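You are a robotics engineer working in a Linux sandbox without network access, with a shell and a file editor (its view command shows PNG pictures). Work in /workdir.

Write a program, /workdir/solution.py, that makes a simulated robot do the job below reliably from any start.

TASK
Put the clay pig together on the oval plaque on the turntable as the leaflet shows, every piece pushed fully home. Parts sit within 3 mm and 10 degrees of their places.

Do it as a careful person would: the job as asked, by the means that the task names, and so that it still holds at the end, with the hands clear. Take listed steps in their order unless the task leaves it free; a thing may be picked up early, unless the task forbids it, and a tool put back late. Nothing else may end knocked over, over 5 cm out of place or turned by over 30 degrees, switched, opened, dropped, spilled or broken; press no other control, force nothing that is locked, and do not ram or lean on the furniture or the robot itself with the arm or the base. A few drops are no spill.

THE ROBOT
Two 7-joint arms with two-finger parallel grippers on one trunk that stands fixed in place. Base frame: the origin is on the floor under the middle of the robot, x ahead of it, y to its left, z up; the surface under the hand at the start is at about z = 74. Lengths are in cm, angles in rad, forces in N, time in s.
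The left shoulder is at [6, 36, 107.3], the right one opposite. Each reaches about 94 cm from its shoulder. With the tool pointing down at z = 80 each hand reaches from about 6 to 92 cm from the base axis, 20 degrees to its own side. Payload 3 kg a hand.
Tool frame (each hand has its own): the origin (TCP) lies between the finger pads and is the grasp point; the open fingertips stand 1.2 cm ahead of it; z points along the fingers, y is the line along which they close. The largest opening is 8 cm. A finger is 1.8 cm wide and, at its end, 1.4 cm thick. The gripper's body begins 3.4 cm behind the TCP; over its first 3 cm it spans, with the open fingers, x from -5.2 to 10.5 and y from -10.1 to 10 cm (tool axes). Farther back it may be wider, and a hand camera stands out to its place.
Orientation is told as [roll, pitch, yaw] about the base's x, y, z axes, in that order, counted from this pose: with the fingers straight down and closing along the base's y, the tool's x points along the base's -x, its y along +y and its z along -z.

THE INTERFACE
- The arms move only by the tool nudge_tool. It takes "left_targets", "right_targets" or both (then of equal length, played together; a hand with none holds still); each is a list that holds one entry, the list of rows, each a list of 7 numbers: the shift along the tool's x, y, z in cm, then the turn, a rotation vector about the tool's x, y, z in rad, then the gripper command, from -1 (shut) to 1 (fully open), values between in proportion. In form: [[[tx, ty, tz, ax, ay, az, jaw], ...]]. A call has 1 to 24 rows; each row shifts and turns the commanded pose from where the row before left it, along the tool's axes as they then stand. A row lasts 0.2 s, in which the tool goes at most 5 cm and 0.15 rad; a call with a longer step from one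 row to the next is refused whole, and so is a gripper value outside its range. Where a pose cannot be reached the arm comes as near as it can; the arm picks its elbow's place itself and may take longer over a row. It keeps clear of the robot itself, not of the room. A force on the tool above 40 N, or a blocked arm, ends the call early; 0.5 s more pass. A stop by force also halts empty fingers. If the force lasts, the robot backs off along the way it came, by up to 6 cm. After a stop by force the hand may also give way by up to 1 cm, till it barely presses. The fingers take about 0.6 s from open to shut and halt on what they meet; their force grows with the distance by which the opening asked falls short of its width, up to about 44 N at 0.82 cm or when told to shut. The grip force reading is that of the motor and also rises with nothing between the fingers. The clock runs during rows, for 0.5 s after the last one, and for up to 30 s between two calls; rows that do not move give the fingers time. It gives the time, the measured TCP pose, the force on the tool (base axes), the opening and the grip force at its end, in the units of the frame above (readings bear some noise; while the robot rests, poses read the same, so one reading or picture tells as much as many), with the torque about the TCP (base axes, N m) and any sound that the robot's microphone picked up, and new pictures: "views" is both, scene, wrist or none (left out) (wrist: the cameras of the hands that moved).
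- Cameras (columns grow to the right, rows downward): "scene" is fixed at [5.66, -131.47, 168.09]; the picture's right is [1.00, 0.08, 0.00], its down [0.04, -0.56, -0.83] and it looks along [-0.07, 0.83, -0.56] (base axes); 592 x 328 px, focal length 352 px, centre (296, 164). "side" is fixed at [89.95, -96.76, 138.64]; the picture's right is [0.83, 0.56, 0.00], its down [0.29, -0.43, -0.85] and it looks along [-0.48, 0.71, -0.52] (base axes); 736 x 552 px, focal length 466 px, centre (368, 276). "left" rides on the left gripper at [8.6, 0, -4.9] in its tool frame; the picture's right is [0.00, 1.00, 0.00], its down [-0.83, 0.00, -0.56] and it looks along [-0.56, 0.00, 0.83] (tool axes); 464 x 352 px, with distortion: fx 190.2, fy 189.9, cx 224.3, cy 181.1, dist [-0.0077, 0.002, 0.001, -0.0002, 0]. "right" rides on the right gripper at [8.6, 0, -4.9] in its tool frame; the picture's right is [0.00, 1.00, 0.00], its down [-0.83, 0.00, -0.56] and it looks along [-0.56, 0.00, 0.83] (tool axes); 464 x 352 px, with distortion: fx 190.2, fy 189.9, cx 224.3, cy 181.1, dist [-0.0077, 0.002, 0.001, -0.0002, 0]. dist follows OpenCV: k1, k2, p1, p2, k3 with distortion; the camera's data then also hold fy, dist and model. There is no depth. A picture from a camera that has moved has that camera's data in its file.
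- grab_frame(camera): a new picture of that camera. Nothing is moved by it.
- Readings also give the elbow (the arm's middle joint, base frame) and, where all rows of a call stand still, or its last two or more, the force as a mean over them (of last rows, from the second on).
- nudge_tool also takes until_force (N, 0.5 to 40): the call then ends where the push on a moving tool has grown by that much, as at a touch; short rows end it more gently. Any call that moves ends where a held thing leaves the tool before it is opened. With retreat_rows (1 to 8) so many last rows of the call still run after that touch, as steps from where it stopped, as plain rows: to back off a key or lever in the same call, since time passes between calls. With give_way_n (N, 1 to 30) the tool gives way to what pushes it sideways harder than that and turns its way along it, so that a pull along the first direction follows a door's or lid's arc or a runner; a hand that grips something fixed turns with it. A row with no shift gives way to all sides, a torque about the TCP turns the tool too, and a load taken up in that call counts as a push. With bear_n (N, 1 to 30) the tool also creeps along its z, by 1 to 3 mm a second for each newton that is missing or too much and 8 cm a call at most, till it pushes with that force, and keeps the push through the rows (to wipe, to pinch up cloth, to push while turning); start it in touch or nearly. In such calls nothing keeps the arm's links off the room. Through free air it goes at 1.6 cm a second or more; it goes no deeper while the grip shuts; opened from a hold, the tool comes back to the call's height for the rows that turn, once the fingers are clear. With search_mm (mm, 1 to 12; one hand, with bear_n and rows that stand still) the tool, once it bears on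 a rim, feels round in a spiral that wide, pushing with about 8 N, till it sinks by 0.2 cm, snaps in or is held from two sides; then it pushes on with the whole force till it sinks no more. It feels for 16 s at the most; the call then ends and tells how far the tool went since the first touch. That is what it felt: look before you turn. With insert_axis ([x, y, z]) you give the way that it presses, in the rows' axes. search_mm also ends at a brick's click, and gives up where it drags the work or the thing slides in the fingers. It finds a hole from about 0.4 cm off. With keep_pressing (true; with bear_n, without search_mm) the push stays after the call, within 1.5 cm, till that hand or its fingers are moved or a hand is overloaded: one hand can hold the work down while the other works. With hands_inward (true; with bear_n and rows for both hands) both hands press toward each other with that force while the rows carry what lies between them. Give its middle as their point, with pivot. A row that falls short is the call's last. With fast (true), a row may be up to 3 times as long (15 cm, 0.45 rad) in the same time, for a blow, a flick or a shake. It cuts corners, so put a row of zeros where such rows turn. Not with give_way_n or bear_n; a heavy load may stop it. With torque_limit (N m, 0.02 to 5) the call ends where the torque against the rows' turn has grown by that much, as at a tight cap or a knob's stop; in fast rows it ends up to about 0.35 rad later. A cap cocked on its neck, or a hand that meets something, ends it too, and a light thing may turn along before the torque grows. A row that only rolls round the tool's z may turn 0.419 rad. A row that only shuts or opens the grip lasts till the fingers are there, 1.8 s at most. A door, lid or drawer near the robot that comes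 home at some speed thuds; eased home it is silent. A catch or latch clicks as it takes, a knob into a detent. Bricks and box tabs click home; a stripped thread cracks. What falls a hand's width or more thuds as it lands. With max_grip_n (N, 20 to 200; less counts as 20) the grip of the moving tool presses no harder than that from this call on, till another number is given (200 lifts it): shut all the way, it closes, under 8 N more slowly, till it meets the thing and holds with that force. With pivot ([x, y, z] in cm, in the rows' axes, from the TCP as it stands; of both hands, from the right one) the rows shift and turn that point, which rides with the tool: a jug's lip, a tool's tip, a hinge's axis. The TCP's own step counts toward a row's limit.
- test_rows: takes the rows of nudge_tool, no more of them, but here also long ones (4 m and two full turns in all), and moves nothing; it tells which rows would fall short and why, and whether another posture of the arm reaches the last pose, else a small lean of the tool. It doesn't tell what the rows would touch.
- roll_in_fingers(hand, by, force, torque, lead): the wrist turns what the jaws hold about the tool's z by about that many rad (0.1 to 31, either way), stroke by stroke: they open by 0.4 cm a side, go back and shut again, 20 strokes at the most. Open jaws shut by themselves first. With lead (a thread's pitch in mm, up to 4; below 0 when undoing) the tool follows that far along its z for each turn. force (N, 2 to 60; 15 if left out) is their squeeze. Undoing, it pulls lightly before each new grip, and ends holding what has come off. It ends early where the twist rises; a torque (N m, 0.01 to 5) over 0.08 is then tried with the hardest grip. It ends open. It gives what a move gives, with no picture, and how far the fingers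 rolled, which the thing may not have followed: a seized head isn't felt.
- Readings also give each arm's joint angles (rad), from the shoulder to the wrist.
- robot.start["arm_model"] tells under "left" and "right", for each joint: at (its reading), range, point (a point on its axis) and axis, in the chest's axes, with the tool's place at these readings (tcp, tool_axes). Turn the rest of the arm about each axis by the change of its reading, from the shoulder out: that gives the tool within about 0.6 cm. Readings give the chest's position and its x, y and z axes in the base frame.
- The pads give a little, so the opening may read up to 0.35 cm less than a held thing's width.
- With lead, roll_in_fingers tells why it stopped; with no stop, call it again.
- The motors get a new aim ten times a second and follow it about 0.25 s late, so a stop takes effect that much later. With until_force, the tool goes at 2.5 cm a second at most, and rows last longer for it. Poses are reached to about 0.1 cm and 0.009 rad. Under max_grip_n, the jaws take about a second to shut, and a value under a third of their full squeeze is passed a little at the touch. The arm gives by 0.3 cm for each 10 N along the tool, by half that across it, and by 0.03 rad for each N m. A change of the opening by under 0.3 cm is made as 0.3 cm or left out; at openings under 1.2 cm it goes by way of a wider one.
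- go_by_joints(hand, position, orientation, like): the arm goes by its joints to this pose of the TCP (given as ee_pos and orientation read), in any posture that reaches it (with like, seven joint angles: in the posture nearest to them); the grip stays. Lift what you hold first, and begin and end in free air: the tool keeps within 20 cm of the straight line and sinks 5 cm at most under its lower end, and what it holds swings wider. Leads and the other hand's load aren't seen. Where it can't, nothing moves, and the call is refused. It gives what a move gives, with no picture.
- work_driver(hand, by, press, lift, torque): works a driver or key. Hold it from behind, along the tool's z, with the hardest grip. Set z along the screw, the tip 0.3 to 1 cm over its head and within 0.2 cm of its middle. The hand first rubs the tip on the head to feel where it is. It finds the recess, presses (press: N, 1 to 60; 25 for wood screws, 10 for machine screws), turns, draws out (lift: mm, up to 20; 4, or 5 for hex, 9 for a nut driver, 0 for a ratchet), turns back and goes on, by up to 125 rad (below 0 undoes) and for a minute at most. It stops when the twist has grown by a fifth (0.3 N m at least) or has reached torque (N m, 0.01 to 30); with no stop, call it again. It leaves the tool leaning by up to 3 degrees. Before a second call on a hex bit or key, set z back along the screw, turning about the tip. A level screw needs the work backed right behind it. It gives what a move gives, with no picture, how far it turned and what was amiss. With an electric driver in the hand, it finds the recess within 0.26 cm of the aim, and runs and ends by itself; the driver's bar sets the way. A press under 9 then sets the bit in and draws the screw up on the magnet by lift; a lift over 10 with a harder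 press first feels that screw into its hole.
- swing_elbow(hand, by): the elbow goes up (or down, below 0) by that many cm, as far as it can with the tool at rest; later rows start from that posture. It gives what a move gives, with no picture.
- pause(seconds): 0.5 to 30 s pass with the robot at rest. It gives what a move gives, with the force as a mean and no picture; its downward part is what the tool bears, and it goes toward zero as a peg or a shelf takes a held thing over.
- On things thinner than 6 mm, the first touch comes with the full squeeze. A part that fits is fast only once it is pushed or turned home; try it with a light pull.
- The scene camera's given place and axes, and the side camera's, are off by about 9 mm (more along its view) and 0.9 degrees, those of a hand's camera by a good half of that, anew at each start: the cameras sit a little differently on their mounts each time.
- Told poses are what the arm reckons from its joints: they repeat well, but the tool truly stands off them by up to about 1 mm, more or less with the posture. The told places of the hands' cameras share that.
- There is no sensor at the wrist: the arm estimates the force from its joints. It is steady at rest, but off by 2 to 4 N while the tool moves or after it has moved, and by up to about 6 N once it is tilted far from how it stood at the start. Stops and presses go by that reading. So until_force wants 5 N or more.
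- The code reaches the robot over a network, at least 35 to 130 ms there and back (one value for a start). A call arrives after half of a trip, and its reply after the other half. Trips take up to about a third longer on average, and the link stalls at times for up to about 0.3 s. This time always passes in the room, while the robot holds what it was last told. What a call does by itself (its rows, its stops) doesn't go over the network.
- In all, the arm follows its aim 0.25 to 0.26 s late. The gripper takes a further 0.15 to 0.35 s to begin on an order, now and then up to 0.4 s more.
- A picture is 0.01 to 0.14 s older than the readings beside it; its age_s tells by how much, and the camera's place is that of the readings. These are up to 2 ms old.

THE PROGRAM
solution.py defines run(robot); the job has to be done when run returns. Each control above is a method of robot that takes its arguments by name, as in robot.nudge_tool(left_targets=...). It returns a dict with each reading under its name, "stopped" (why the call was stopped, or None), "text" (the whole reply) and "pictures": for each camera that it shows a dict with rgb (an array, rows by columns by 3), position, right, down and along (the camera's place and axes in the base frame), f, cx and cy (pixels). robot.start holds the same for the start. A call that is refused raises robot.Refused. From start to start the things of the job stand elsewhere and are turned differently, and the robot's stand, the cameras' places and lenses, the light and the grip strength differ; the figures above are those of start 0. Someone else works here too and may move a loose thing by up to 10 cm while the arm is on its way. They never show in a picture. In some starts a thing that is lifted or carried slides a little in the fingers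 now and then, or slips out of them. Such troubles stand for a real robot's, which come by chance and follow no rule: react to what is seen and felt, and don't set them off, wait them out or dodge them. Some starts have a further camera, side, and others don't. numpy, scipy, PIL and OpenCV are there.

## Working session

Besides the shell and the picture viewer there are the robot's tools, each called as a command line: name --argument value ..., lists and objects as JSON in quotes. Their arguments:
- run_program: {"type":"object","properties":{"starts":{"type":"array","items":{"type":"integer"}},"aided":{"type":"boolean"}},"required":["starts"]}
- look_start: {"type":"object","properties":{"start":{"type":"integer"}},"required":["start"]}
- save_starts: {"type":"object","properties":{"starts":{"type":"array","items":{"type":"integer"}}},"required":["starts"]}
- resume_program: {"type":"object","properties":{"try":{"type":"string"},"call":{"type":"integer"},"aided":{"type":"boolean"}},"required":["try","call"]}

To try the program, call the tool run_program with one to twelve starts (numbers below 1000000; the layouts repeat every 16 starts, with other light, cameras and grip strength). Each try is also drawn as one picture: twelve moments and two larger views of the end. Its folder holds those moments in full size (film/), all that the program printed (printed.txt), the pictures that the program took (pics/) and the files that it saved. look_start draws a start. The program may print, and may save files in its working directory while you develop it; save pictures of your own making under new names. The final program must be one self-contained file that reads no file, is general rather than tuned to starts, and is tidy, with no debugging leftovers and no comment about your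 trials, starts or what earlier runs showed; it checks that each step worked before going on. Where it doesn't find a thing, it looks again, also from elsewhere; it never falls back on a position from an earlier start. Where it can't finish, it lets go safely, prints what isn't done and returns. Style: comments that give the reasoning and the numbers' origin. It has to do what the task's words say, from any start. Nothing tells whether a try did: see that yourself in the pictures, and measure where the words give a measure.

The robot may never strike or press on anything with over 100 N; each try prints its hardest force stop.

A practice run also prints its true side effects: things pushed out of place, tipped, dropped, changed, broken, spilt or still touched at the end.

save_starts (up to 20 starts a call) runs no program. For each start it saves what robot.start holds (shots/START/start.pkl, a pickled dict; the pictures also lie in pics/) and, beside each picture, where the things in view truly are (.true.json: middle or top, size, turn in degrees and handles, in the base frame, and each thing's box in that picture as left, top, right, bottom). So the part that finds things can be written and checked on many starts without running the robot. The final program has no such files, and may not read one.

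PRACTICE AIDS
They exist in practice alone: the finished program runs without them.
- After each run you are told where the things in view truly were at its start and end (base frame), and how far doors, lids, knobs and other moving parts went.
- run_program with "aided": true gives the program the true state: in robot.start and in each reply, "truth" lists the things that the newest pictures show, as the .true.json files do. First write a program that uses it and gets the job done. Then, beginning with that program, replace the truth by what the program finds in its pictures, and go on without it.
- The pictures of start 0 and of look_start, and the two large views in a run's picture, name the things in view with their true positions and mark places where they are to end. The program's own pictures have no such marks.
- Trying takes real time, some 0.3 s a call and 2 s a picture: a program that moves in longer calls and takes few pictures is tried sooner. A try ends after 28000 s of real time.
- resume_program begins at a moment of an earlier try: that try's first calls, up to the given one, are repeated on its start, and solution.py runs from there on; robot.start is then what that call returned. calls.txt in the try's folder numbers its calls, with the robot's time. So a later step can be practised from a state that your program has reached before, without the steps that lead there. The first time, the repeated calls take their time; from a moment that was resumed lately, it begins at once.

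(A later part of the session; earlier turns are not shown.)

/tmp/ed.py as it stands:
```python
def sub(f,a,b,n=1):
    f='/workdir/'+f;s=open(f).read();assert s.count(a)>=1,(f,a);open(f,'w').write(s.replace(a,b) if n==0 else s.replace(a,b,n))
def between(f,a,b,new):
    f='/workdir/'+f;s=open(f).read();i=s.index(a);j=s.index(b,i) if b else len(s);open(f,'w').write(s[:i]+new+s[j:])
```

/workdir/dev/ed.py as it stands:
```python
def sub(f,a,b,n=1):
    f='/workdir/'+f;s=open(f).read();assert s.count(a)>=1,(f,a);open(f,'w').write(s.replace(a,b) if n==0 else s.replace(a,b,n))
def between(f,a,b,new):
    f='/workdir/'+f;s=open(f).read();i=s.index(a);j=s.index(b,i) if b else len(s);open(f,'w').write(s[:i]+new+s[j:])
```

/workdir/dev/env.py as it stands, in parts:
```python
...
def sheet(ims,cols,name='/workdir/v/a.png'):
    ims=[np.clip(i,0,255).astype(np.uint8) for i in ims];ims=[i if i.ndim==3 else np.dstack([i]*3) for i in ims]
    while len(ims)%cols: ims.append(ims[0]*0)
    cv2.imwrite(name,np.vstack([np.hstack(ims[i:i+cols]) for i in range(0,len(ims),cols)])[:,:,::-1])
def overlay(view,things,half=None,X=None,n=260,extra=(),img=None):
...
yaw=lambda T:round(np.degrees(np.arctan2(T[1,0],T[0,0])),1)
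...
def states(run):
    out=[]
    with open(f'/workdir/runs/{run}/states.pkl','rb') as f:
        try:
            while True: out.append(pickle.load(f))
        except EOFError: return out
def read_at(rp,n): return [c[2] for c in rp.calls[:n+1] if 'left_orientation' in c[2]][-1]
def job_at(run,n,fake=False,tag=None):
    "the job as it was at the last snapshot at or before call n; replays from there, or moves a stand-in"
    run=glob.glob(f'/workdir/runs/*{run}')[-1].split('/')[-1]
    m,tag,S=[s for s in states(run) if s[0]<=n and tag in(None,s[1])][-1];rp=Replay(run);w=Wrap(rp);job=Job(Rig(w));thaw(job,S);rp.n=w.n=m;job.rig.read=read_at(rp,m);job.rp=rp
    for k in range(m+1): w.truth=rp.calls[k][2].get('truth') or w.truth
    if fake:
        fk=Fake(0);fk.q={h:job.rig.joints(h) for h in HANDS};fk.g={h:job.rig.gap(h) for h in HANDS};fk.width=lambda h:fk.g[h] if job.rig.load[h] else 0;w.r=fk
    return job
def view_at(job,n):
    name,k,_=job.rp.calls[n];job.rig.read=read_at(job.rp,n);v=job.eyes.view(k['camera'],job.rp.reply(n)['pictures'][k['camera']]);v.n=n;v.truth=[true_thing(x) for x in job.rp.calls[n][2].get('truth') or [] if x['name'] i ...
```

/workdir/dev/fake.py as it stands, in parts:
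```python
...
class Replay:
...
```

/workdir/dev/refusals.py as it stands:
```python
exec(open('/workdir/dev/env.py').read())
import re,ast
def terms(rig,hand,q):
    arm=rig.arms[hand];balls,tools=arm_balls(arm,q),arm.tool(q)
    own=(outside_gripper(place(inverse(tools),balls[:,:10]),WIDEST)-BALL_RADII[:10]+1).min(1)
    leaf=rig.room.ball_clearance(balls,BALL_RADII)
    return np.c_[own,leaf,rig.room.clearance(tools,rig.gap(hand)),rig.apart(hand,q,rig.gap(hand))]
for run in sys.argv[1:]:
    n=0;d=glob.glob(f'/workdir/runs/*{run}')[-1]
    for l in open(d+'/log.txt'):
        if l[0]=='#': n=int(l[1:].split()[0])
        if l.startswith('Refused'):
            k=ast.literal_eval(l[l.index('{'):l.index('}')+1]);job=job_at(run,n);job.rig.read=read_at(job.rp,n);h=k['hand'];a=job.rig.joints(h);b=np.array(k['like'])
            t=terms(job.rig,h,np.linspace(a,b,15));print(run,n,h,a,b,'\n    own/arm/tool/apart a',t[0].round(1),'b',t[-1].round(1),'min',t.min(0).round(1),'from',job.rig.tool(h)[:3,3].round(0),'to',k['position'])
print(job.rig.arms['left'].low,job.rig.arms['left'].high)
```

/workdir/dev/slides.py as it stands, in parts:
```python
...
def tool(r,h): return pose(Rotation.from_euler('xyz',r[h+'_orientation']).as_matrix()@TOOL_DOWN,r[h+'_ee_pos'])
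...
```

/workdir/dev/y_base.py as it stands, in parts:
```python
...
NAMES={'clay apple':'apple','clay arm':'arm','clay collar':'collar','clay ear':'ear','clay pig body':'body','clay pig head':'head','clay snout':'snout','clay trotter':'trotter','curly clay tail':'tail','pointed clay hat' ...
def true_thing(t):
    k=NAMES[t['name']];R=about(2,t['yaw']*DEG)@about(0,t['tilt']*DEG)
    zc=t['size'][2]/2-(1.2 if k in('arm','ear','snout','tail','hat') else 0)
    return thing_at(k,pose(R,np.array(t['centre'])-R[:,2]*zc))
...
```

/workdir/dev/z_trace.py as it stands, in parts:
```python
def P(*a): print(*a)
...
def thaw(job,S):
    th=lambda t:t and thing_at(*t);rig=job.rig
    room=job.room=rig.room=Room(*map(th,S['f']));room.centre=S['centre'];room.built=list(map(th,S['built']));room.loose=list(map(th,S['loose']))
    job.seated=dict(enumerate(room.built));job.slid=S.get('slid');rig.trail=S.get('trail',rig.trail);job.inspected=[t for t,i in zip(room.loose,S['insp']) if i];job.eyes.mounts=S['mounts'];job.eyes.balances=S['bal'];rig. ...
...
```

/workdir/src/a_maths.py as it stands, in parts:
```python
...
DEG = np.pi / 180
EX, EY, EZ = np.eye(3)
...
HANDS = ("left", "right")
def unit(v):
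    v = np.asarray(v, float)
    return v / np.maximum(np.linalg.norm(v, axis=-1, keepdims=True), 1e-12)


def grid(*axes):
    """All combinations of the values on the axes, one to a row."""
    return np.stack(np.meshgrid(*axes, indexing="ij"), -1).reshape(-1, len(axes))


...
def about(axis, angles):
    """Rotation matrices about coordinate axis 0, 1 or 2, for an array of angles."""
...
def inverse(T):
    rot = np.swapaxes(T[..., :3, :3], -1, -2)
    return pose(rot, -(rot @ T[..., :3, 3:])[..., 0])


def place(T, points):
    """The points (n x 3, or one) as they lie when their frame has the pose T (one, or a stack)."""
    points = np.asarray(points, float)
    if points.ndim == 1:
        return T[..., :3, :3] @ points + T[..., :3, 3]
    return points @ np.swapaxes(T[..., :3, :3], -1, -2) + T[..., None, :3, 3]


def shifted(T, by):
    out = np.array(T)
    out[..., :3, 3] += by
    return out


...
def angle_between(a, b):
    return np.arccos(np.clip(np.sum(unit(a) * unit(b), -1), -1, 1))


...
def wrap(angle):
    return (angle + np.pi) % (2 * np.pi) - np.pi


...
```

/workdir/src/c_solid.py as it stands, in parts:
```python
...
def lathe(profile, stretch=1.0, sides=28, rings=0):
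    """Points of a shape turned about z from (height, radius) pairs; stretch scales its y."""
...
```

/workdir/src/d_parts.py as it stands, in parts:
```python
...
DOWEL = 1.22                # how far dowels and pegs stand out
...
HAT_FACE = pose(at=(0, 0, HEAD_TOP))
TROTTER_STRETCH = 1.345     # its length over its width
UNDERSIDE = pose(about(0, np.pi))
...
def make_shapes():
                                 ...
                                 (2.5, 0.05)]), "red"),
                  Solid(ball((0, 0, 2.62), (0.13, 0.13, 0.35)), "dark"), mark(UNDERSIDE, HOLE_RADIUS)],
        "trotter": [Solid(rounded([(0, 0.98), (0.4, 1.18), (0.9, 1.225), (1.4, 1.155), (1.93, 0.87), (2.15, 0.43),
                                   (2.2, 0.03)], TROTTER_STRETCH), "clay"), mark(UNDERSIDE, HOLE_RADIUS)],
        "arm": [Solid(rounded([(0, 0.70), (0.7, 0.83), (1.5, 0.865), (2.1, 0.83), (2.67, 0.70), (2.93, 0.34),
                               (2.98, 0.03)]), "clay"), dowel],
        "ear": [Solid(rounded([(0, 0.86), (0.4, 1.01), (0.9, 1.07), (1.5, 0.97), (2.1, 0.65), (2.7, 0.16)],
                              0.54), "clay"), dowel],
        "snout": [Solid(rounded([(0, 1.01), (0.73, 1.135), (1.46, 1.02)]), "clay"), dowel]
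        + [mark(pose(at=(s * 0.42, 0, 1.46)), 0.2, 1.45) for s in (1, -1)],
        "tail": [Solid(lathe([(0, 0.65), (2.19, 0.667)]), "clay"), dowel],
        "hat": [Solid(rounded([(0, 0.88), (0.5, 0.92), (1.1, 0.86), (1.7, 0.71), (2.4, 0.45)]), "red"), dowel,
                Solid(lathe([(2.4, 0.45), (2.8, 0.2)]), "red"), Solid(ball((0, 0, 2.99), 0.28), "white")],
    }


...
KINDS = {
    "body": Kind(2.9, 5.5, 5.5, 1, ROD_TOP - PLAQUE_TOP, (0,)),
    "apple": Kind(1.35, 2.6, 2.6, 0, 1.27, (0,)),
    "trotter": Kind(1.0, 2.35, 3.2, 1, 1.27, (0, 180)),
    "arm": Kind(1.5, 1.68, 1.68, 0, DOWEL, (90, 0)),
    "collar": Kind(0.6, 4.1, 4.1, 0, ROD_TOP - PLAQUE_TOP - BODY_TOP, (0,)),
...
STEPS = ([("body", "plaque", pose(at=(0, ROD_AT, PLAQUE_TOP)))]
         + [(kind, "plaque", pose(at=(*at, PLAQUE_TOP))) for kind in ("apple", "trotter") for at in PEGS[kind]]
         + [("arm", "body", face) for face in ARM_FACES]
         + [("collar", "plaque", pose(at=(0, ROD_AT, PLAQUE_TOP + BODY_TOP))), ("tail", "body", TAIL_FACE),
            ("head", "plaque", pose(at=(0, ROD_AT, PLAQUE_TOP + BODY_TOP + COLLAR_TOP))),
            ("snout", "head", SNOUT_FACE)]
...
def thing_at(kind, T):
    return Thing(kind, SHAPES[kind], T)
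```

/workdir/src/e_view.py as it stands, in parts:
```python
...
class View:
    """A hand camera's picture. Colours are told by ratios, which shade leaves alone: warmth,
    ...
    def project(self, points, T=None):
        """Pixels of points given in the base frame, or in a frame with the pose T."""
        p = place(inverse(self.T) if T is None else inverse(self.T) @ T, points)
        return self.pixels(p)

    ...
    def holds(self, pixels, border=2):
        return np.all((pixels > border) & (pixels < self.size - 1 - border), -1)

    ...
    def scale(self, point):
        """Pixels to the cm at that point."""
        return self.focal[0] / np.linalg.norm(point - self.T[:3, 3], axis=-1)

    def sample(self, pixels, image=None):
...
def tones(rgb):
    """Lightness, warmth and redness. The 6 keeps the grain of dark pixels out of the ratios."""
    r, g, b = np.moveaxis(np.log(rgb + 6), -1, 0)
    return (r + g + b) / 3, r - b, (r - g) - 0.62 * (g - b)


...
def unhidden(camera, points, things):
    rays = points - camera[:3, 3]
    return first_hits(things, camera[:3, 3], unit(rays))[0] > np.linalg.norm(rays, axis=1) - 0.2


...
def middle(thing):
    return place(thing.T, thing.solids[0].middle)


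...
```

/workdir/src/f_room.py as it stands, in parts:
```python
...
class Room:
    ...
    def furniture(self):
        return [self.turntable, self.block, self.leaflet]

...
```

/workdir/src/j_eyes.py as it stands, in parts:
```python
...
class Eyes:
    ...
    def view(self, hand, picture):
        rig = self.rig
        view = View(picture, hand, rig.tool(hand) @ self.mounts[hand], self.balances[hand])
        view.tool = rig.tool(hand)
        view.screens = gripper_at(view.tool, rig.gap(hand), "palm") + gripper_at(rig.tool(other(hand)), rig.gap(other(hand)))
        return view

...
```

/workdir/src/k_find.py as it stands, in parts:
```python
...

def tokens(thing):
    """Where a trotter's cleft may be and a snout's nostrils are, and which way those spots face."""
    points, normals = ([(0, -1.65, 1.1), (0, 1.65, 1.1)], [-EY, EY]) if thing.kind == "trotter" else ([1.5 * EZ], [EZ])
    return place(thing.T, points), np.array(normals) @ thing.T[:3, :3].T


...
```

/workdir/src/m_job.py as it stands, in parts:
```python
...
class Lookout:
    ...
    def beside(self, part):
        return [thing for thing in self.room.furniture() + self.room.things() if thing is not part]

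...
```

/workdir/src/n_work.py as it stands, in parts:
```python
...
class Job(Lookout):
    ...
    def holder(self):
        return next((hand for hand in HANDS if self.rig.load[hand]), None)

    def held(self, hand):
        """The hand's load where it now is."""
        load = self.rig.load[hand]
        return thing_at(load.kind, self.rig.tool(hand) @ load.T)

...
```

```bash
cd /workdir; export OPENBLAS_NUM_THREADS=1; cat runs/018_start2/printed.txt | cut -c1-600 | head -20; cat > dev/judge.py <<'E'
# final true offsets (mm), tilt and roll of every seated part, from the last truth of an aided run
exec(open('/workdir/dev/env.py').read())
def judge(truth):
    T=[t for t in truth if t['name'] in NAMES];get=lambda k:[t for t in T if NAMES[t['name']]==k];out=[]
    for kind,host,S in STEPS:
        if not get(kind) or not get(host): out.append(kind+' ?');continue
        G=true_thing(get(host)[0]).T@S;t=min(get(kind),key=lambda t:np.linalg.norm(t['centre']-G[:3,3]));zc=t['size'][2]/2-1.2*(KINDS[kind].stroke==DOWEL)
        d=(place(inverse(G),t['centre'])-zc*EZ)*10;dt=t['tilt']-np.degrees(np.arccos(np.clip(G[2,2],-1,1)));n=KINDS[kind].turns
        dy=(t['yaw']-yaw(G)+180/n)%(360/n)-180/n if n else 0
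        out.append(f"{kind[:4]} {np.linalg.norm(d):.1f}/{d[2]:.1f} t{dt:.0f}"+(f" y{dy:.1f}" if n else ''))
    return ' | '.join(out)
if __name__=='__main__':
  for pat in sys.argv[1:]:
    for d in sorted(glob.glob(f'/workdir/runs/{pat}')):
        last={}
        for name,k,r in Replay(d.split('/')[-1]).calls:
            tr=r.get('truth') or []
            for nm in {t['name'] for t in tr}:
                ts=[t for t in tr if t['name']==nm]
                if len(ts)>=len(last.get(nm,[])): last[nm]=ts
        print(d[-11:],judge(sum(last.values(),[])))
E
python3 dev/judge.py '017*' '018*'
```

```text
/017_start1 body 0.5/0.3 t0 y0.0 | appl 0.9/0.8 t0 | trot 0.4/0.3 t0 y-1.0 | trot 0.9/0.3 t0 y-5.0 | arm 199.1/89.7 t-64 | arm 214.4/-1.7 t-64 | coll 350.9/-128.8 t0 | tail 280.5/8.6 t26 | head 372.5/-139.9 t0 y-3.0 | snou 528.2/145.2 t-70 y-25.0 | ear 538.6/379.4 t41 y5.0 | ear 588.5/-465.9 t41 y5.0 | hat 521.9/-35.3 t0
/017_start2 body 1.0/0.3 t0 y0.0 | appl 0.8/0.8 t0 | trot 0.7/0.3 t0 y-4.0 | trot 0.8/0.3 t0 y-2.0 | arm 2.2/0.9 t8 | arm 1.9/0.4 t6 | coll 1.0/0.2 t0 | tail 1.1/0.1 t5 | head 0.2/0.1 t0 y-1.0 | snou 1.6/0.5 t9 y0.0 | ear 292.9/48.4 t41 y-68.0 | ear 332.0/-318.6 t41 y-68.0 | hat 425.2/-186.3 t107
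/017_start3 body 2.8/-0.6 t0 y6.0 | appl 14.8/-10.7 t0 | trot 9.3/1.0 t0 y-3.0 | trot 14.1/12.6 t0 y-1.0 | arm 5.0/-0.4 t11 | arm 6.5/0.6 t-7 | coll 6.9/-1.7 t0 | tail 8.3/2.8 t23 | head 647.7/21.4 t-15 y63.0 | snou 768.6/75.7 t-70 y20.0 | ear 494.2/344.7 t41 y-77.0 | ear 543.9/-431.2 t41 y-77.0 | hat 536.5/-35.3 t0
/017_start6 body 0.9/0.3 t0 y1.0 | appl 1.4/0.8 t0 | trot 0.6/0.3 t0 y-1.0 | trot 1.0/0.3 t0 y-4.0 | arm 2.4/1.1 t8 | arm 2.2/0.8 t6 | coll 1.1/0.2 t0 | tail 1.0/-0.5 t5 | head 0.3/0.1 t0 y0.0 | snou 1.9/0.9 t9 y1.0 | ear 2.5/-0.3 t8 y-1.0 | ear 3.1/0.3 t8 y1.0 | hat 1.0/-0.3 t0
/017_start7 body 0.3/0.3 t0 y0.0 | appl 229.1/-73.2 t0 | trot 214.8/-73.7 t0 y174.0 | trot 175.9/-73.7 t0 y174.0 | arm 234.0/136.3 t24 | arm 270.8/-131.2 t24 | coll 290.5/-128.8 t0 | tail 339.5/-176.1 t26 | head 372.9/-139.9 t0 y0.0 | snou 490.1/3.3 t-70 y-34.0 | ear 527.5/372.6 t41 y-89.0 | ear 577.6/-459.1 t41 y-89.0 | hat 531.7/-35.3 t0
/017_start9 body 1.0/0.3 t0 y1.0 | appl 1.2/0.8 t0 | trot 0.7/0.3 t0 y-2.0 | trot 0.6/0.3 t0 y-1.0 | arm 1.9/0.5 t8 | arm 2.6/1.3 t8 | coll 0.2/0.2 t0 | tail 51.9/-23.5 t26 | head 364.9/-139.9 t0 y-123.0 | snou 734.5/-338.2 t110 y-17.0 | ear 506.0/-355.3 t41 y-37.0 | ear 463.1/268.8 t41 y-37.0 | hat 591.7/-35.3 t0
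/018_start0 body 0.8/0.3 t0 y1.0 | appl 1.3/0.8 t0 | trot 1.1/0.3 t0 y-1.0 | trot 1.5/0.3 t0 y0.0 | arm 1.8/0.3 t8 | arm 2.4/1.1 t8 | coll 1.2/0.2 t0 | tail 1.3/0.1 t6 | head 0.8/0.1 t0 y0.0 | snou 44.3/44.3 t40 y-35.0 | ear 390.9/126.7 t41 y-67.0 | ear 433.2/-396.9 t41 y-67.0 | hat 367.6/-175.3 t0
/018_start1 body 1.2/0.3 t0 y0.0 | appl 1.3/0.8 t0 | trot 0.4/0.3 t0 y-2.0 | trot 0.6/0.3 t0 y-1.0 | arm 1.5/0.8 t6 | arm 1.7/0.2 t6 | coll 1.1/0.2 t0 | tail 1.1/0.1 t6 | head 0.6/0.1 t0 y-1.0 | snou 1.5/0.4 t8 y4.0 | ear 2.8/0.1 t8 y0.0 | ear 2.8/0.1 t8 y1.0 | hat 0.3/-0.3 t0
/018_start2 body 1.3/0.3 t0 y1.0 | appl 1.3/0.8 t0 | trot 0.5/0.3 t0 y0.0 | trot 0.5/0.3 t0 y-2.0 | arm 1.9/0.4 t8 | arm 2.0/0.2 t6 | coll 1.0/0.2 t0 | tail 1.1/0.1 t5 | head 0.2/0.1 t0 y-3.0 | snou 1.6/0.4 t9 y0.0 | ear 2.8/0.1 t8 y-1.0 | ear 2.8/0.1 t8 y1.0 | hat 0.3/-0.3 t0
/018_start3 body 1.2/0.3 t0 y1.0 | appl 1.3/0.8 t0 | trot 1.2/0.3 t0 y-1.0 | trot 0.8/0.3 t0 y-2.0 | arm 1.4/1.0 t6 | arm 1.9/0.3 t6 | coll 1.2/0.2 t0 | tail 1.3/0.1 t6 | head 0.8/0.1 t0 y-1.0 | snou 1.8/0.6 t9 y1.0 | ear 2.8/0.2 t8 y0.0 | ear 2.4/-0.5 t8 y0.0 | hat 1.0/-0.3 t0
/018_start4 body 0.9/0.3 t0 y1.0 | appl 1.0/0.8 t0 | trot 0.6/0.3 t0 y-1.0 | trot 1.1/0.3 t0 y-2.0 | arm 2.6/0.9 t8 | arm 1.7/0.0 t8 | coll 1.0/0.2 t0 | tail 1.3/0.4 t6 | head 0.3/0.1 t0 y-1.0 | snou 1.8/0.9 t9 y-1.0 | ear 3.3/0.6 t8 y0.0 | ear 2.4/-0.3 t8 y0.0 | hat 1132.3/-935.3 t107
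/018_start7 body 0.5/0.3 t0 y0.0 | appl 0.9/0.8 t0 | trot 1.5/0.3 t0 y-1.0 | trot 0.6/0.3 t0 y-3.0 | arm 2.2/0.9 t6 | arm 2.4/1.0 t8 | coll 0.5/0.2 t0 | tail 1.4/0.1 t6 | head 1.1/0.1 t0 y3.0 | snou 2.3/1.4 t10 y1.0 | ear 2.8/0.1 t8 y0.0 | ear 2.8/0.1 t8 y0.0 | hat 0.3/-0.3 t0
```

```bash
cd /workdir; for s in 1 2 3 4 7; do ./lg 018_start$s -m | grep -A0 -E '^snout.*(ok|shifted)' | sed -E 's/ \.[0-9]+//g' | cut -c1-700; done; cat dev/sag.py
```

```text
snout@520: se:c2.1 n2[-2 1 32][0 0 -4]T[-2 0 32] 0d n2[0 0 16][0 0 0]T[0 -1 17] 0d n2[0 0 8][0 0 0]T[0 -1 8] 0d n2[0 0 3][0 -1 -1]T[0 -1 4] 0d n2[0 0 1][0 -1 -1]T[0 -1 2] 0d n2[-1 0 1][0 -1 0]T[0 0 1] 0d v264/2 ok [0 -2 0] 8d
snout@580: se:c2.3 n2[1 0 33][0 0 22]T[-1 0 33] 0d <Step 10: the snout has shifted in the fingers>
snout@587: se:c2.3 n2[1 -1 32][0 0 -47]T[-1 1 32] 0d <Step 10: the snout has shifted in the fingers>
snout@594: se:c2.2 n2[-1 0 33][0 0 -42]T[-1 0 33] 0d <Step 10: the snout has shifted in the fingers>
snout@601: se:c2.3 n2[0 0 32][0 0 71]T[0 0 32] 1d <Step 10: the snout has shifted in the fingers>
snout@608: se:c2.2 n2[0 0 32][1 -1 -72]T[0 0 33] 0d <Step 10: the snout has shifted in the fingers>
snout@616: se:c2.3 n2[0 0 32][1 0 89]T[0 0 32] 1d <Step 10: the snout has shifted in the fingers>
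snout@623: se:c2.3 n2[0 0 32][0 1 -10]T[-1 0 32] -1d n2[0 0 16][0 0 0]T[0 0 17] 0d n2[0 0 8][0 1 0]T[0 0 10] -1d n2[0 0 3][0 1 0]T[0 0 4] -1d n2[0 0 0][0 1 0]T[0 0 1] 0d v42/0 ok [0 -2 1] 9d
snout@539: se:c2.4 n2[1 0 35][-2 0 0]T[1 -1 35] -1d n2[0 -1 16][0 0 0]T[1 -2 16] 1d n2[0 0 8][0 -1 0]T[1 -1 7] 1d n2[0 0 3][0 -1 0]T[1 -1 3] 1d n2[0 0 1][0 -1 0]T[0 0 1] 1d n2[0 0 1][0 -1 0]T[0 0 1] 1d v27/0 ok [0 -2 1] 9d
snout@711: se:c1.7 n2[0 0 32][1 1 -6]T[0 0 32] 0d n2[1 0 16][0 0 0]T[-1 0 17] 1d n2[0 0 8][0 -1 0]T[0 -1 8] 1d n2[0 0 4][0 -1 0]T[0 0 4] 0d n2[0 0 1][0 2 -1]T[-1 0 1] 1d v16/0 ok [0 -1 0] 9d
snout@527: se:c2.0 n2[1 -1 32][0 1 -9]T[-1 0 33] 0d n2[0 0 16][0 0 0]T[0 -1 17] 0d n2[0 0 8][0 0 0]T[0 0 9] -1d n2[0 0 4][0 0 0]T[0 -1 4] 0d n2[0 0 0][0 -1 0]T[0 0 1] 0d v83/1 ok [1 -2 2] 10d
import re,sys,glob,collections
D=collections.defaultdict(list)
for pat in sys.argv[1:]:
  for d in sorted(glob.glob(f'/workdir/runs/{pat}')):
    kind=None;last=None
    for l in open(d+'/log.txt'):
        if l.startswith('=='): kind=l.split()[3]
        s=re.sub(r'\s+',' ',l).replace('[ ','[').replace(' ]',']')
        if 'OFF' in s and 'TRUE' in s: last=(re.search(r'OFF (\[.*?\] \[.*?\])',s)[1],s[s.index('TRUE')+5:].strip())
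        if 'CHECK' in s and kind in('arm','ear','snout','tail'): D[kind].append(f"{d[-10:]} {last[0]:34} {last[1]:24} -> {s[s.index('CHECK')+11:]}")
for k in D: print(k);print('\n'.join(D[k]))
```

```bash
cd /workdir; export OPENBLAS_NUM_THREADS=1; cat > dev/mk_snouts.py <<'E'
# gathers (run, call, state, snout pose, view, others) wherever the snout's pose is known from the snapshots
exec(open('/workdir/dev/env.py').read())
out=[]
for pat in sys.argv[1:]:
  for d in sorted(glob.glob(f'/workdir/runs/{pat}')):
    run=d.split('/')[-1];S=states(run);job=job_at(run,10**6);rp=job.rp
    for n,(name,k,r) in enumerate(rp.calls):
        if name!='grab_frame': continue
        later=[s for s in S if s[0]>=n and not(s[0]<=n+1 and s[1]=='load')]
        if not later: break
        m,tag,st=later[0];thaw(job,st);job.rig.read=read_at(rp,n);h=job.holder();rd=job.rig.read
        if h and job.rig.load[h].kind=='snout':
            if rd[h+'_gripper_force']<10: continue
            sn,state=job.held(h),'held'+h[0]
        else:
            c=[t for t in job.room.built if t.kind=='snout']+[t for t in job.inspected if t.kind=='snout']
            if not c: continue
            sn=c[0];state='built' if sn in job.room.built else 'loose'
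        T=job.rig.tool(k['camera'])@job.eyes.mounts[k['camera']];p=place(sn.T,1.46*EZ);e=T[:3,3]-p
        if unit(e)@sn.T[:3,2]<.15 or angle_between(-e,T[:3,2])>.9 or np.linalg.norm(e)>32: continue
        v=view_at(job,n);tr=[t for t in v.truth if t.kind=='snout']
        if not tr or np.linalg.norm(middle(tr[0])-middle(sn))>.5: continue
        v.rgb=v.rgb.astype(np.float16);v.truth=None;v.screens=[(t.kind,t.T) for t in v.screens]
        out.append((run,n,state,sn.T,v.__dict__,[(t.kind,t.T) for t in job.beside(sn)]))
    print(run,len(out))
pickle.dump(out,open('/workdir/v/snouts.pkl','wb'))
E
time python3 dev/mk_snouts.py '017_start[26]' '018*'
```

```text
017_start2 6
017_start6 7
018_start0 11
018_start1 12
018_start2 14
018_start3 15
018_start4 18
018_start7 53
real	0m4.570s
user	0m4.117s
sys	0m0.316s
```

```bash
cd /workdir; export OPENBLAS_NUM_THREADS=1; cat > dev/t_nostril.py <<'E'
exec(open('/workdir/dev/env.py').read())
D=pickle.load(open('/workdir/v/snouts.pkl','rb'));ims=[]
sel=D if len(sys.argv)<2 else D[int(sys.argv[1]):int(sys.argv[2])]
for run,n,state,T,vd,oth in sel:
    v=View.__new__(View);v.__dict__=dict(vd);v.rgb=v.rgb.astype(np.float32);v.screens=[thing_at(*t) for t in v.screens];oth=[thing_at(*t) for t in oth];sn=thing_at('snout',T)
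    p=place(T,1.46*EZ);f=unit(v.T[:3,3]-p)@T[:3,2];y,x=np.mgrid[1.6:-1.6:130j,-1.6:1.6:130j]
    im=v.sample(v.project(np.dstack([x,y,0*x+1.46]),T)).clip(0,255).astype(np.uint8).copy()
    r=nostrils(sn,v,oth) if 'nostrils' in globals() else None
    cv2.putText(im,f'{run[2]}{run[-1]} {n} {state[0]}{v.hand[0]}',(2,10),0,.38,(255,0,0));cv2.putText(im,f'f{f:.2f} s{v.scale(p):.0f}',(2,126),0,.38,(255,0,0))
    if r is not None: cv2.putText(im,f'{r[0]/DEG:.0f} +-{r[1]/DEG:.1f} c{r[2]:.2f}',(2,24),0,.38,(0,0,255))
    ims.append(im)
sheet(ims,9)
E
python3 dev/t_nostril.py
```

```text
(no output)
```

View /workdir/v/a.png

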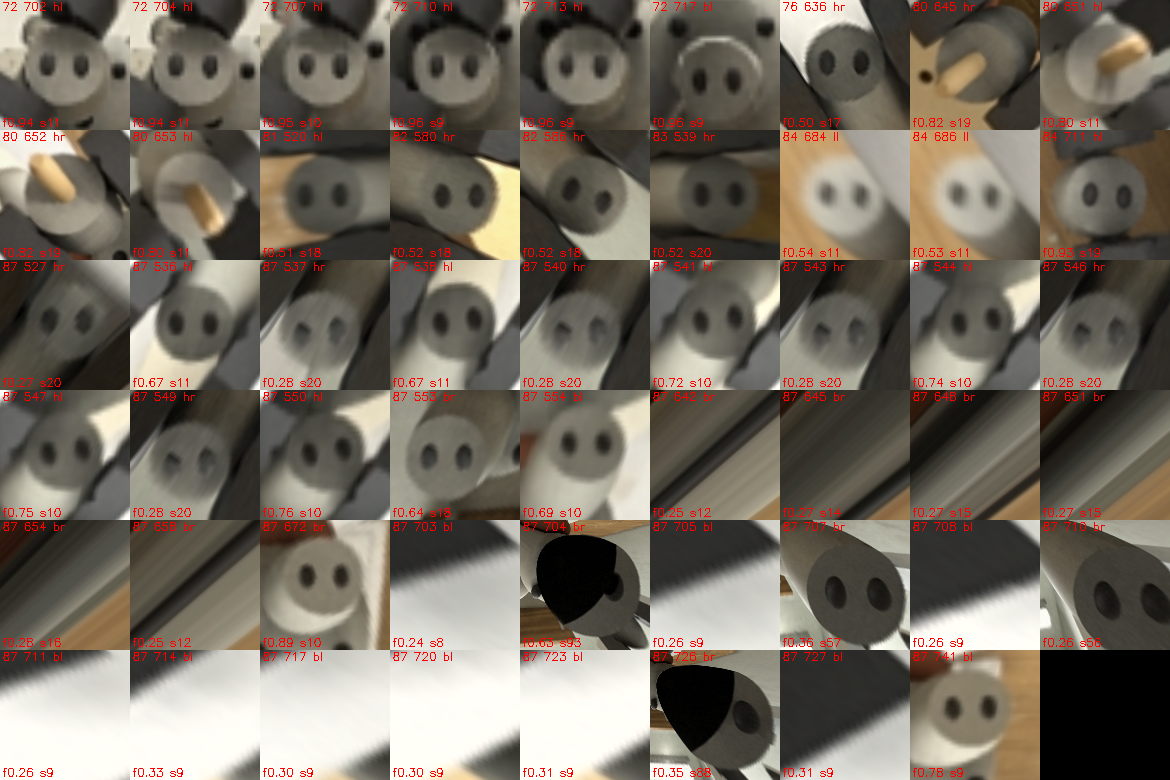

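```bash
cd /workdir; export OPENBLAS_NUM_THREADS=1; cat > /tmp/p.py <<'E'
exec(open('/workdir/dev/ed.py').read())
sub('src/k_find.py','def tokens(thing):','''def nostrils(snout, view, others):
    """Fits two dark ovals, blurred as the picture blurs them, to the snout's face. Returns the turn about
    its axis that they ask for, how unsure that is, and how dark the fainter one is; None without sight."""
    face = shifted(snout.T, SNOUT_TOP * snout.T[:3, 2])
    eye, rim = place(inverse(face), view.T[:3, 3]), lathe([(0, 0.85)], sides=8)
    facing, pixels = unit(eye)[2], view.project(rim, face)
    if (facing < 0.25 or not view.holds(pixels).all() or view.scale(face[:3, 3]) < 7
            or not unhidden(view.T, place(face, rim), view.screens + others).all()):
        return None
    points = grid(*[np.arange(-0.9, 0.91, 0.06)] * 2, [0])
    points = points[np.linalg.norm(points, axis=1) < 0.88]
    light = tones(view.sample(view.project(points, face)))[0]
    slope = np.diff(view.project([EX, 0 * EX, EY], face), axis=0)
    blur, ramps = 0.7 ** 2 * np.linalg.inv(slope @ slope.T * [[1, -1], [-1, 1]]), np.c_[points[:, :2], np.ones(len(points))]

    def misfit(guess):
        rot = about(2, guess[0])[:2, :2]
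        shape = np.linalg.inv(rot @ np.diag([0.11, 0.16]) ** 2 @ rot.T + blur)
        ovals = [np.exp(-0.5 * np.sum(d @ shape * d, 1)) for d in
                 (points[:, :2] - guess[1:] - side * NOSTRIL_AT * rot[:, 0] for side in (1, -1))]
        terms = np.c_[np.transpose(ovals), ramps]
        amounts = np.linalg.solve(terms.T @ terms, terms.T @ light)
        return light - terms @ amounts, -amounts[:2].max()

    starts = grid(np.arange(-90, 90, 20) * DEG, [-0.2, 0, 0.2], [-0.2, 0, 0.2])
    first = min(starts, key=lambda guess: (lambda rest, dark: rest.std() + (dark < 0))(*misfit(guess)))
    best = optimize.least_squares(lambda guess: misfit(guess)[0], first, max_nfev=15).x
    rest, dark = misfit(best)
    # A quarter of a pixel between the two nostrils, and what a degree of error in the axis does to a slanted view.
    doubt = np.hypot(0.25 / (2 * NOSTRIL_AT * view.scale(face[:3, 3])), DEG) / facing
    return wrap(2 * best[0]) / 2, doubt, dark * (rest.std() < 0.3 * dark)


def tokens(thing):''')
sub('src/d_parts.py','TROTTER_STRETCH = 1.345','SNOUT_TOP, NOSTRIL_AT = 1.46, 0.42\nTROTTER_STRETCH = 1.345')
sub('src/d_parts.py','(0.73, 1.135), (1.46, 1.02)]','(0.73, 1.135), (SNOUT_TOP, 1.02)]')
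sub('src/d_parts.py','(s * 0.42, 0, 1.46)','(s * NOSTRIL_AT, 0, SNOUT_TOP)')
E
python3 /tmp/p.py; time python3 dev/t_nostril.py
```

```text
real	0m1.836s
user	0m1.701s
sys	0m0.112s
```

View /workdir/v/a.png

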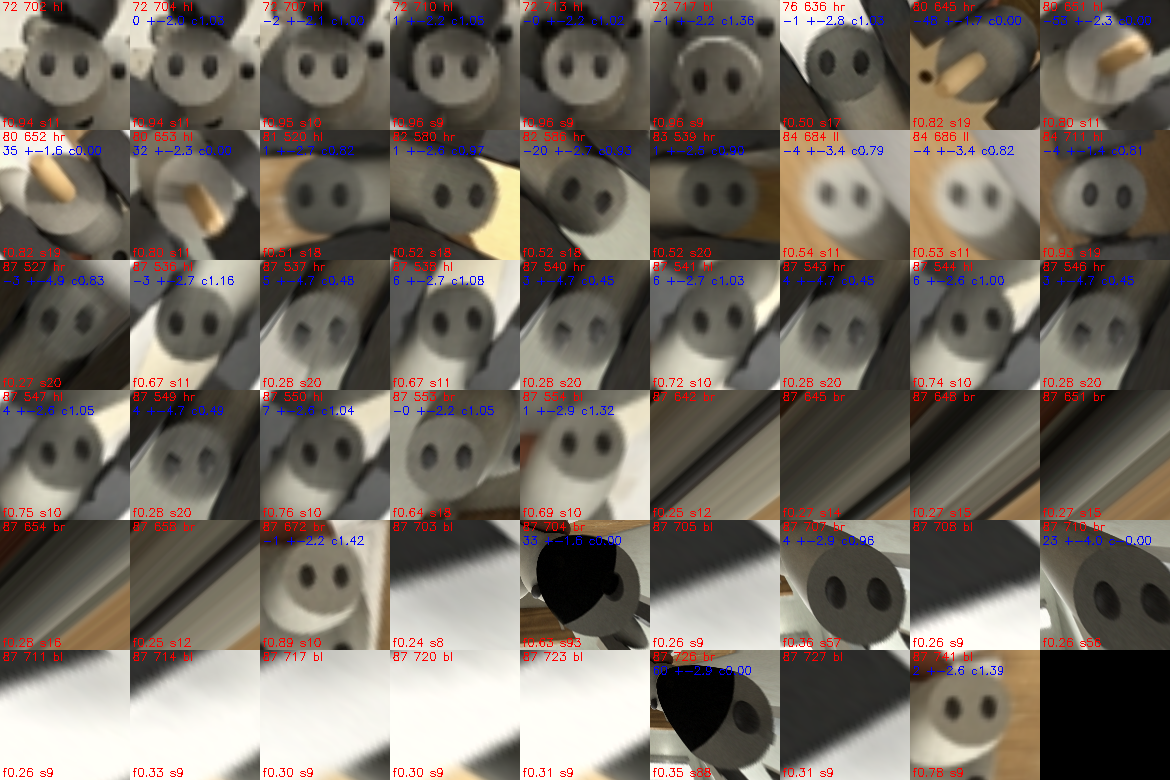

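```bash
cd /workdir; export OPENBLAS_NUM_THREADS=1; ./lg 018_start4 638 741 | sed -E 's/( sh:-)+/ sh-/g; s/(<Step 10: the snout cannot be got at> @644 mo:- make sh- sl:- )+/<CANNOT..> /g' | cut -c1-1500; ./lg 018_start4 636 700 -v | grep -E 'confirm|parts|slide|push' | uniq | cut -c1-260; python3 dev/refusals.py 018_start7 | cut -c1-250
```

```text
 v1145/12 ok [0 1 0] 0d
snout@638: insp mo:- make sh- sl:- <CANNOT..> <Step 10: the snout cannot be got at> @644 parts @679 insp mo:- make sh- sh:l10.6 sh:l9.9 sh:r9.4 sl:0] push find @701 mo:l10.4 @711 se:c1.7 x112***** v16/0 ok [0 -1 0] 9d
ear@741: push
confirm snout [86.77 0.56 75.13] [0.39 0.92 0] [err snout [-2.3 -5.4 -7.5] 90d x9]
plan_slide 14.5s None
plan_slide 14.2s None
plan_slide 12.7s None
plan_slide 12.4s None
plan_slide 11.7s None
plan_slide 11.0s None
plan_slide 10.6s None
plan_slide 11.3s None
plan_slide 13.3s None
plan_slide 12.6s None
plan_slide 11.4s None
-- parts 5s missing [] ear[87 -15]t0 ear[69 -37]t90 sno[87 1]t0 hat[71 -22]t106
confirm snout [86.95 1.05 75.95] [-0 0 1] [err snout [-0.5 -0.5 0.7] 0d x175]
plan_slide 14.7s [-0.14 14.44 0]
-- push_turntable [array([-0.14, 14.44, 0])]
018_start7 166 left [ 0.62  0.26 -0.28  2.49 -2.59  0.07 -3.46] [ 0.2   0.2  -0.01  2.37 -1.21  0.63 -3.14] 
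    own/arm/tool/apart a [ 2.5  7.8  2.  29. ] b [ 2.5 11.7  2.  35.1] min [ 2.5  7.8  1.7 22.4] from [44. 20. 82.] to [58.54, 30.97, 89.62]
018_start7 166 left [ 0.62  0.26 -0.28  2.49 -2.59  0.07 -3.46] [ 0.31 -0.05 -0.14  2.37 -1.29  0.63 -3.46] 
    own/arm/tool/apart a [ 2.5  7.8  2.  29. ] b [ 2.5 18.2  2.  32.2] min [ 2.5  7.8  2.  21. ] from [44. 20. 82.] to [61.45, 31.26, 102.92]
018_start7 169 left [-1.16 -0.3   0.96  2.55 -2.53 -0.05 -3.13] [-0.82  0.05  0.74  2.44 -1.27  0.43 -2.92] 
    own/arm/tool/apart a [ 2.5 11.9  2.  34.2] b [ 2.5 15.5  2.  32.8] min [ 2.5 11.9  2.  31. ] from [49. 43. 97.] to [59.34, 40.62, 95.93]
018_start7 170 left [-1.02 -0.58  0.73  2.47 -2.56 -0.41 -3.08] [-0.59 -0.16  0.38  2.46 -1.34  0.14 -2.79] 
    own/arm/tool/apart a [ 2.5 13.2  2.  27.7] b [ 2.5 16.9  2.  31.4] min [ 2.5 13.1  2.  26.9] from [ 47.  41. 108.] to [60.35, 42.21, 106.01]
018_start7 170 left [-1.02 -0.58  0.73  2.47 -2.56 -0.41 -3.08] [-0.51 -0.46  0.37  2.36 -1.28  0.39 -2.55] 
    own/arm/tool/apart a [ 2.5 13.2  2.  27.7] b [ 2.5 22.2  2.  34.7] min [ 2.5 13.2  2.  26.2] from [ 47.  41. 108.] to [59.86, 42.41, 126.09]
018_start7 170 left [-1.02 -0.58  0.73  2.47 -2.56 -0.41 -3.08] [-0.51 -0.46  0.37  2.36 -1.28  0.39 -3.08] 
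    own/arm/tool/apart a [ 2.5 13.2  2.  27.7] b [ 2.5 22.2  2.  34.4] min [ 2.5 13.2  2.  25.4] from [ 47.  41. 108.] to [59.86, 42.41, 126.09]
018_start7 171 left [-1.05 -0.89  1.27  2.45 -2.37 -0.2  -3.25] [-0.46 -0.56  0.74  2.2  -1.09  0.32 -2.78] 
    own/arm/tool/apart a [ 2.5 23.1  2.  22.8] b [ 2.5 27.9  2.  14.8] min [ 2.5 23.1  2.  13.7] from [ 51.  25. 103.] to [58.13, 13.3, 134.0]
018_start7 171 left [-1.05 -0.89  1.27  2.45 -2.37 -0.2  -3.25] [-0.78 -0.61  0.95  2.46 -1.83  0.   -2.06] 
    own/arm/tool/apart a [ 2.5 23.1  2.  22.8] b [ 2.5 26.3  2.  22.4] min [ 2.5 23.1  2.  19.8] from [ 51.  25. 103.] to [55.42, 20.36, 111.36]
018_start7 172 left [-0.9  -0.94  1.07  2.32 -2.7  -0.45 -2.99] [-0.75 -0.64  0.88  2.36 -2.11 -0.18 -1.84] 
    own/arm/tool/apart a [ 2.5 32.   2.  20.9] b [ 2.5 29.7  2.  22.7] min [ 2.5 29.7  2.  16.7] from [ 48.  24. 113.] to [53.97, 19.04, 115.05]
018_start7 172 left [-0.9  -0.94  1.07  2.32 -2.7  -0.45 -2.99] [-0.62 -1.02  0.9   2.53 -1.32  0.02 -1.27] 
    own/arm/tool/apart a [ 2.5 32.   2.  20.9] b [ 2.5 34.9  2.  15.1] min [ 2.5 29.4  2.  10.8] from [ 48.  24. 113.] to [50.27, 12.29, 123.18]
018_start7 451 left [ 1.34  0.58 -0.4   1.5  -1.05  0.73 -1.43] [ 0.2   1.07  0.2   0.93  0.31  1.65 -0.02] 
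    own/arm/tool/apart a [ 2.5 24.8  2.   8.5] b [ 2.5  9.3  2.  42.5] min [2.5 8.9 1.8 8.5] from [ 53. -27. 108.] to [68.13, 6.07, 87.2]
018_start7 451 left [ 1.34  0.58 -0.4   1.5  -1.05  0.73 -1.43] [ 0.4   1.08 -0.18  0.91  0.61  1.72 -0.13] 
    own/arm/tool/apart a [ 2.5 24.8  2.   8.5] b [ 2.5  9.3  2.  42.1] min [2.5 9.3 1.7 8.5] from [ 53. -27. 108.] to [68.13, 6.07, 87.2]
[-2.86 -1.73 -2.86  0.1  -2.86 -0.58 -3.65] [2.86 1.73 2.86 3.04 2.86 3.12 2.08]
```

```bash
cd /workdir; export OPENBLAS_NUM_THREADS=1; cat > dev/drops.py <<'E'
exec(open('/workdir/dev/env.py').read())
for pat in sys.argv[1:]:
  for d in sorted(glob.glob(f'/workdir/runs/{pat}')):
    run=d.split('/')[-1];rp=Replay(run);since={h:None for h in HANDS};lifts=0;out=[];P0=None
    for n,(name,k,r) in enumerate(rp.calls):
        for t in r.get('truth') or []:
            if 'plaque' in t['name']: P0=np.array(t['centre'])
        if 'left_ee_pos' not in r: continue
        for h in HANDS:
            holding=r[h+'_gripper_force']>10 and r[h+'_finger_gap']>.5;p=np.array(r[h+'_ee_pos'])
            if since[h] and ('left the tool' in (r.get('stopped') or '') and h in r['stopped'] or r[h+'_finger_gap']<.5):
                m,t0,p0,g=since[h];out.append(f"#{n} +{n-m} calls {r['t']-t0:.0f}s gap{g} moved{(p-p0).round(0)} r{np.linalg.norm((p-P0)[:2]):.0f}");since[h]=None;continue
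            if holding and not since[h] and 'left the' not in (r.get('stopped') or ''): since[h]=(n,r['t'],p,r[h+'_finger_gap']);lifts+=1
            if not holding: since[h]=None
    print(run,lifts,' | '.join(out))
E
python3 dev/drops.py '01[678]*'
```

```text
016_start1 6 
016_start2 19 
016_start3 17 
016_start5 18 
016_start6 16 
016_start8 21 
017_start1 6 
017_start2 18 #432 +1 calls 1s gap2.92 moved[ 3. -0.  5.] r39
017_start3 13 #47 +1 calls 1s gap5.43 moved[0. 0. 5.] r24
017_start6 16 
017_start7 1 
017_start9 20 
018_start0 13 
018_start1 17 #237 +1 calls 2s gap2.27 moved[-0. -0.  5.] r23
018_start2 19 #711 +1 calls 1s gap3.74 moved[-2. -0.  5.] r28
018_start3 17 
018_start4 18 #167 +3 calls 3s gap2.26 moved[  4. -19.   9.] r14 | #298 +1 calls 1s gap2.92 moved[ 2. -0.  5.] r33 | #438 +1 calls 1s gap3.96 moved[ 0. -0.  6.] r21
018_start7 17 
```

```bash
cd /workdir; export OPENBLAS_NUM_THREADS=1; cat > /tmp/t.py <<'E'
exec(open('/workdir/dev/env.py').read())
ims=[]
for run in ('018_start1','018_start2','018_start3','018_start7'):
    job=job_at(run,10**6);G=[n for n,c in enumerate(job.rp.calls) if c[0]=='grab_frame']
    for n in (G[-5],G[-2]): ims.append(cv2.resize(view_at(job,n).rgb,None,fx=.75,fy=.75,interpolation=cv2.INTER_AREA))
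sheet(ims,4)
E
python3 /tmp/t.py
```

```text
(no output)
```

View /workdir/v/a.png

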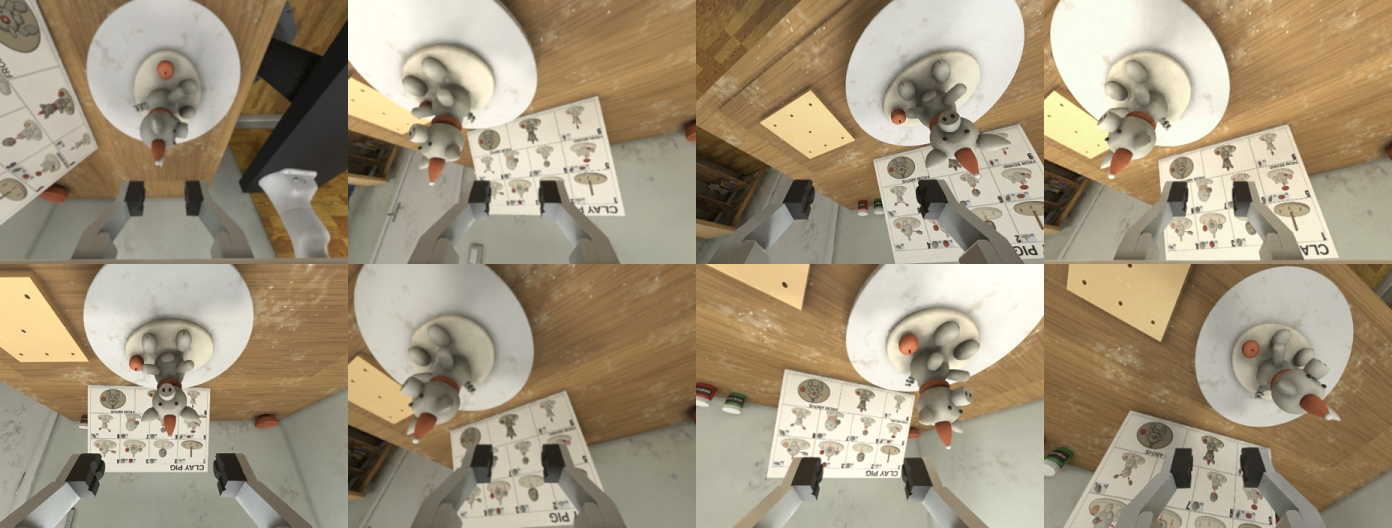

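```bash
cd /workdir; export OPENBLAS_NUM_THREADS=1; ./lg 018_start7 558 625 -v | grep -vE '^#.*go_by|plan_move' | cut -c1-190 | head -50; cat > /tmp/t.py <<'E'
exec(open('/workdir/dev/env.py').read())
ims=[]
job=job_at('018_start7',572);P(job.rig.robot.n);E=[t for t in job.room.loose if t.kind=='ear']
for n in range(558,604):
    if job.rp.calls[n][0]=='grab_frame':
        v=view_at(job,n)
        for e in E:
            if v.holds(v.project(middle(e))) and v.scale(middle(e))>9 and len(ims)<18:
                im=overlay(v,[e],3,middle(e),200,job.room.furniture());cv2.putText(im,str(n),(2,12),0,.4,(255,0,0));ims.append(im)
sheet(ims,6)
E
python3 /tmp/t.py
```

```text
votes snout [83 1] v2
CHECK TRUE [0.6 -1.8 1.5] 10d
== step 10 ear call 558 t 841
-- inspect ['ear']
refit ear 0.79 145 v2 0.0s
refit ear 0.79 145 v2 0.0s
confirm ear [70.3 -20.46 75.48] [-0.7 -0.71 0] [err ear [0.2 0.6 -0.2] 0d x0]
-- inspect ['ear']
refit ear 0.51 94 v2 0.1s
refit ear 0.47 162 v3 0.1s
refit ear 0.48 164 v3 0.2s
refit ear 0.48 164 v3 0.2s
confirm ear [69.13 -15.77 75.48] [0.65 -0.76 -0] [err ear [1.4 -2.7 -0.2] 141d x141]
-- make_room [10]
plan_shift 1.3s right ear c6.1 w2.2 op2.9 pick el90/az0/cam-135 c1.0 seat el90/az0/cam-45 c0.6
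#574 861.4 r nudge 1r [0 0 0] j2.9 -> [74.22, -10.38, 83.37] F[0.35, 1.34, 0.5] M[-0.09, 0.04, -0.07] g2.93/0.1
refit ear 0.79 65 v1 0.0s
confirm ear [70.25 -20.44 75.48] [-0.7 -0.71 0] [err ear [-0.3 0.8 -0.2] 0d x0]
#577 867.4 r nudge 6r [0 0 5.5] j2.9 {'until_force': 8} -> [71.02, -19.73, 76.7] F[0.5, 2.4, 2.0] M[-0.22, 0.15, 0.05] g2.93/0.1 stopped in row 6 (right hand): the force on the tool passed i
#578 868.3 r nudge 1r [0 0 0] j2.9 -> [71.02, -19.73, 76.71] F[0.44, 2.47, 1.34] M[-0.24, 0.15, 0.05] g2.93/0.0
#579 869.5 r nudge 3r [0.02 -0.01 -5.1] j2.9 -> [70.96, -19.77, 81.79] F[1.5, 2.0, 0.7] M[-0.21, 0.14, 0.11] g2.93/0.1
Step 11: the grip on the ear failed
== step 10 ear call 579 t 870
-- search [array([70.3 , -20.46, 75.48]), 11]
-- parts 0s missing [] hat[59 -13]t0 ear[69 -16]t90 ear[70 -20]t90
== step 10 ear call 585 t 875
-- inspect ['ear']
refit ear 0.68 140 v2 0.1s
refit ear 0.68 140 v2 0.1s
confirm ear [70.31 -20.38 75.48] [-0.7 -0.71 -0] [err ear [0.4 1.4 -0.2] 1d x1]
-- make_room [10]
plan_shift 0.4s None
plan_shift 1.3s right ear c6.5 w2.2 op2.9 pick el90/az0/cam46 c1.7 seat el90/az0/cam-104 c0.6
#590 881.7 r nudge 1r [0 0 0] j2.9 -> [73.52, -18.69, 83.98] F[2.09, 0.76, 0.32] M[-0.18, 0.18, -0.01] g2.93/0.2
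refit ear 0.76 66 v1 0.0s
confirm ear [70.22 -20.53 75.48] [-0.71 -0.7 -0] [err ear [-0.5 -0 -0.2] 0d x0]
#594 890.8 r nudge 6r [0 0 5.5] j2.9 {'until_force': 8} -> [71.02, -19.72, 76.71] F[0.3, 1.0, 0.8] M[-0.09, 0.11, 0.0] g2.93/0.0 stopped in row 6 (right hand): the force on the tool changed 
#595 891.6 r nudge 1r [0 0 0] j2.9 -> [71.03, -19.7, 76.71] F[0.48, 1.17, 0.4] M[-0.1, 0.1, 0.0] g2.93/0.1
#596 892.9 r nudge 3r [0.05 -0.03 -5.09] j2.9 -> [71.03, -19.53, 81.75] F[0.6, 2.3, -0.5] M[-0.25, 0.08, 0.04] g2.93/0.1
Step 11: the grip on the ear failed
== step 10 ear call 596 t 893
-- search [array([70.31, -20.38, 75.48]), 11]
-- parts 0s missing [] hat[59 -13]t0 ear[69 -16]t90 ear[70 -20]t90
== step 10 ear call 603 t 900
-- inspect ['ear']
refit ear 0.84 151 v2 0.0s
refit ear 0.84 151 v2 0.0s
confirm ear [70.24 -20.48 75.48] [-0.7 -0.71 0] [err ear [-0.4 0.4 -0.2] 1d x1]
-- make_room [10]
plan_shift 0.3s None
558
```

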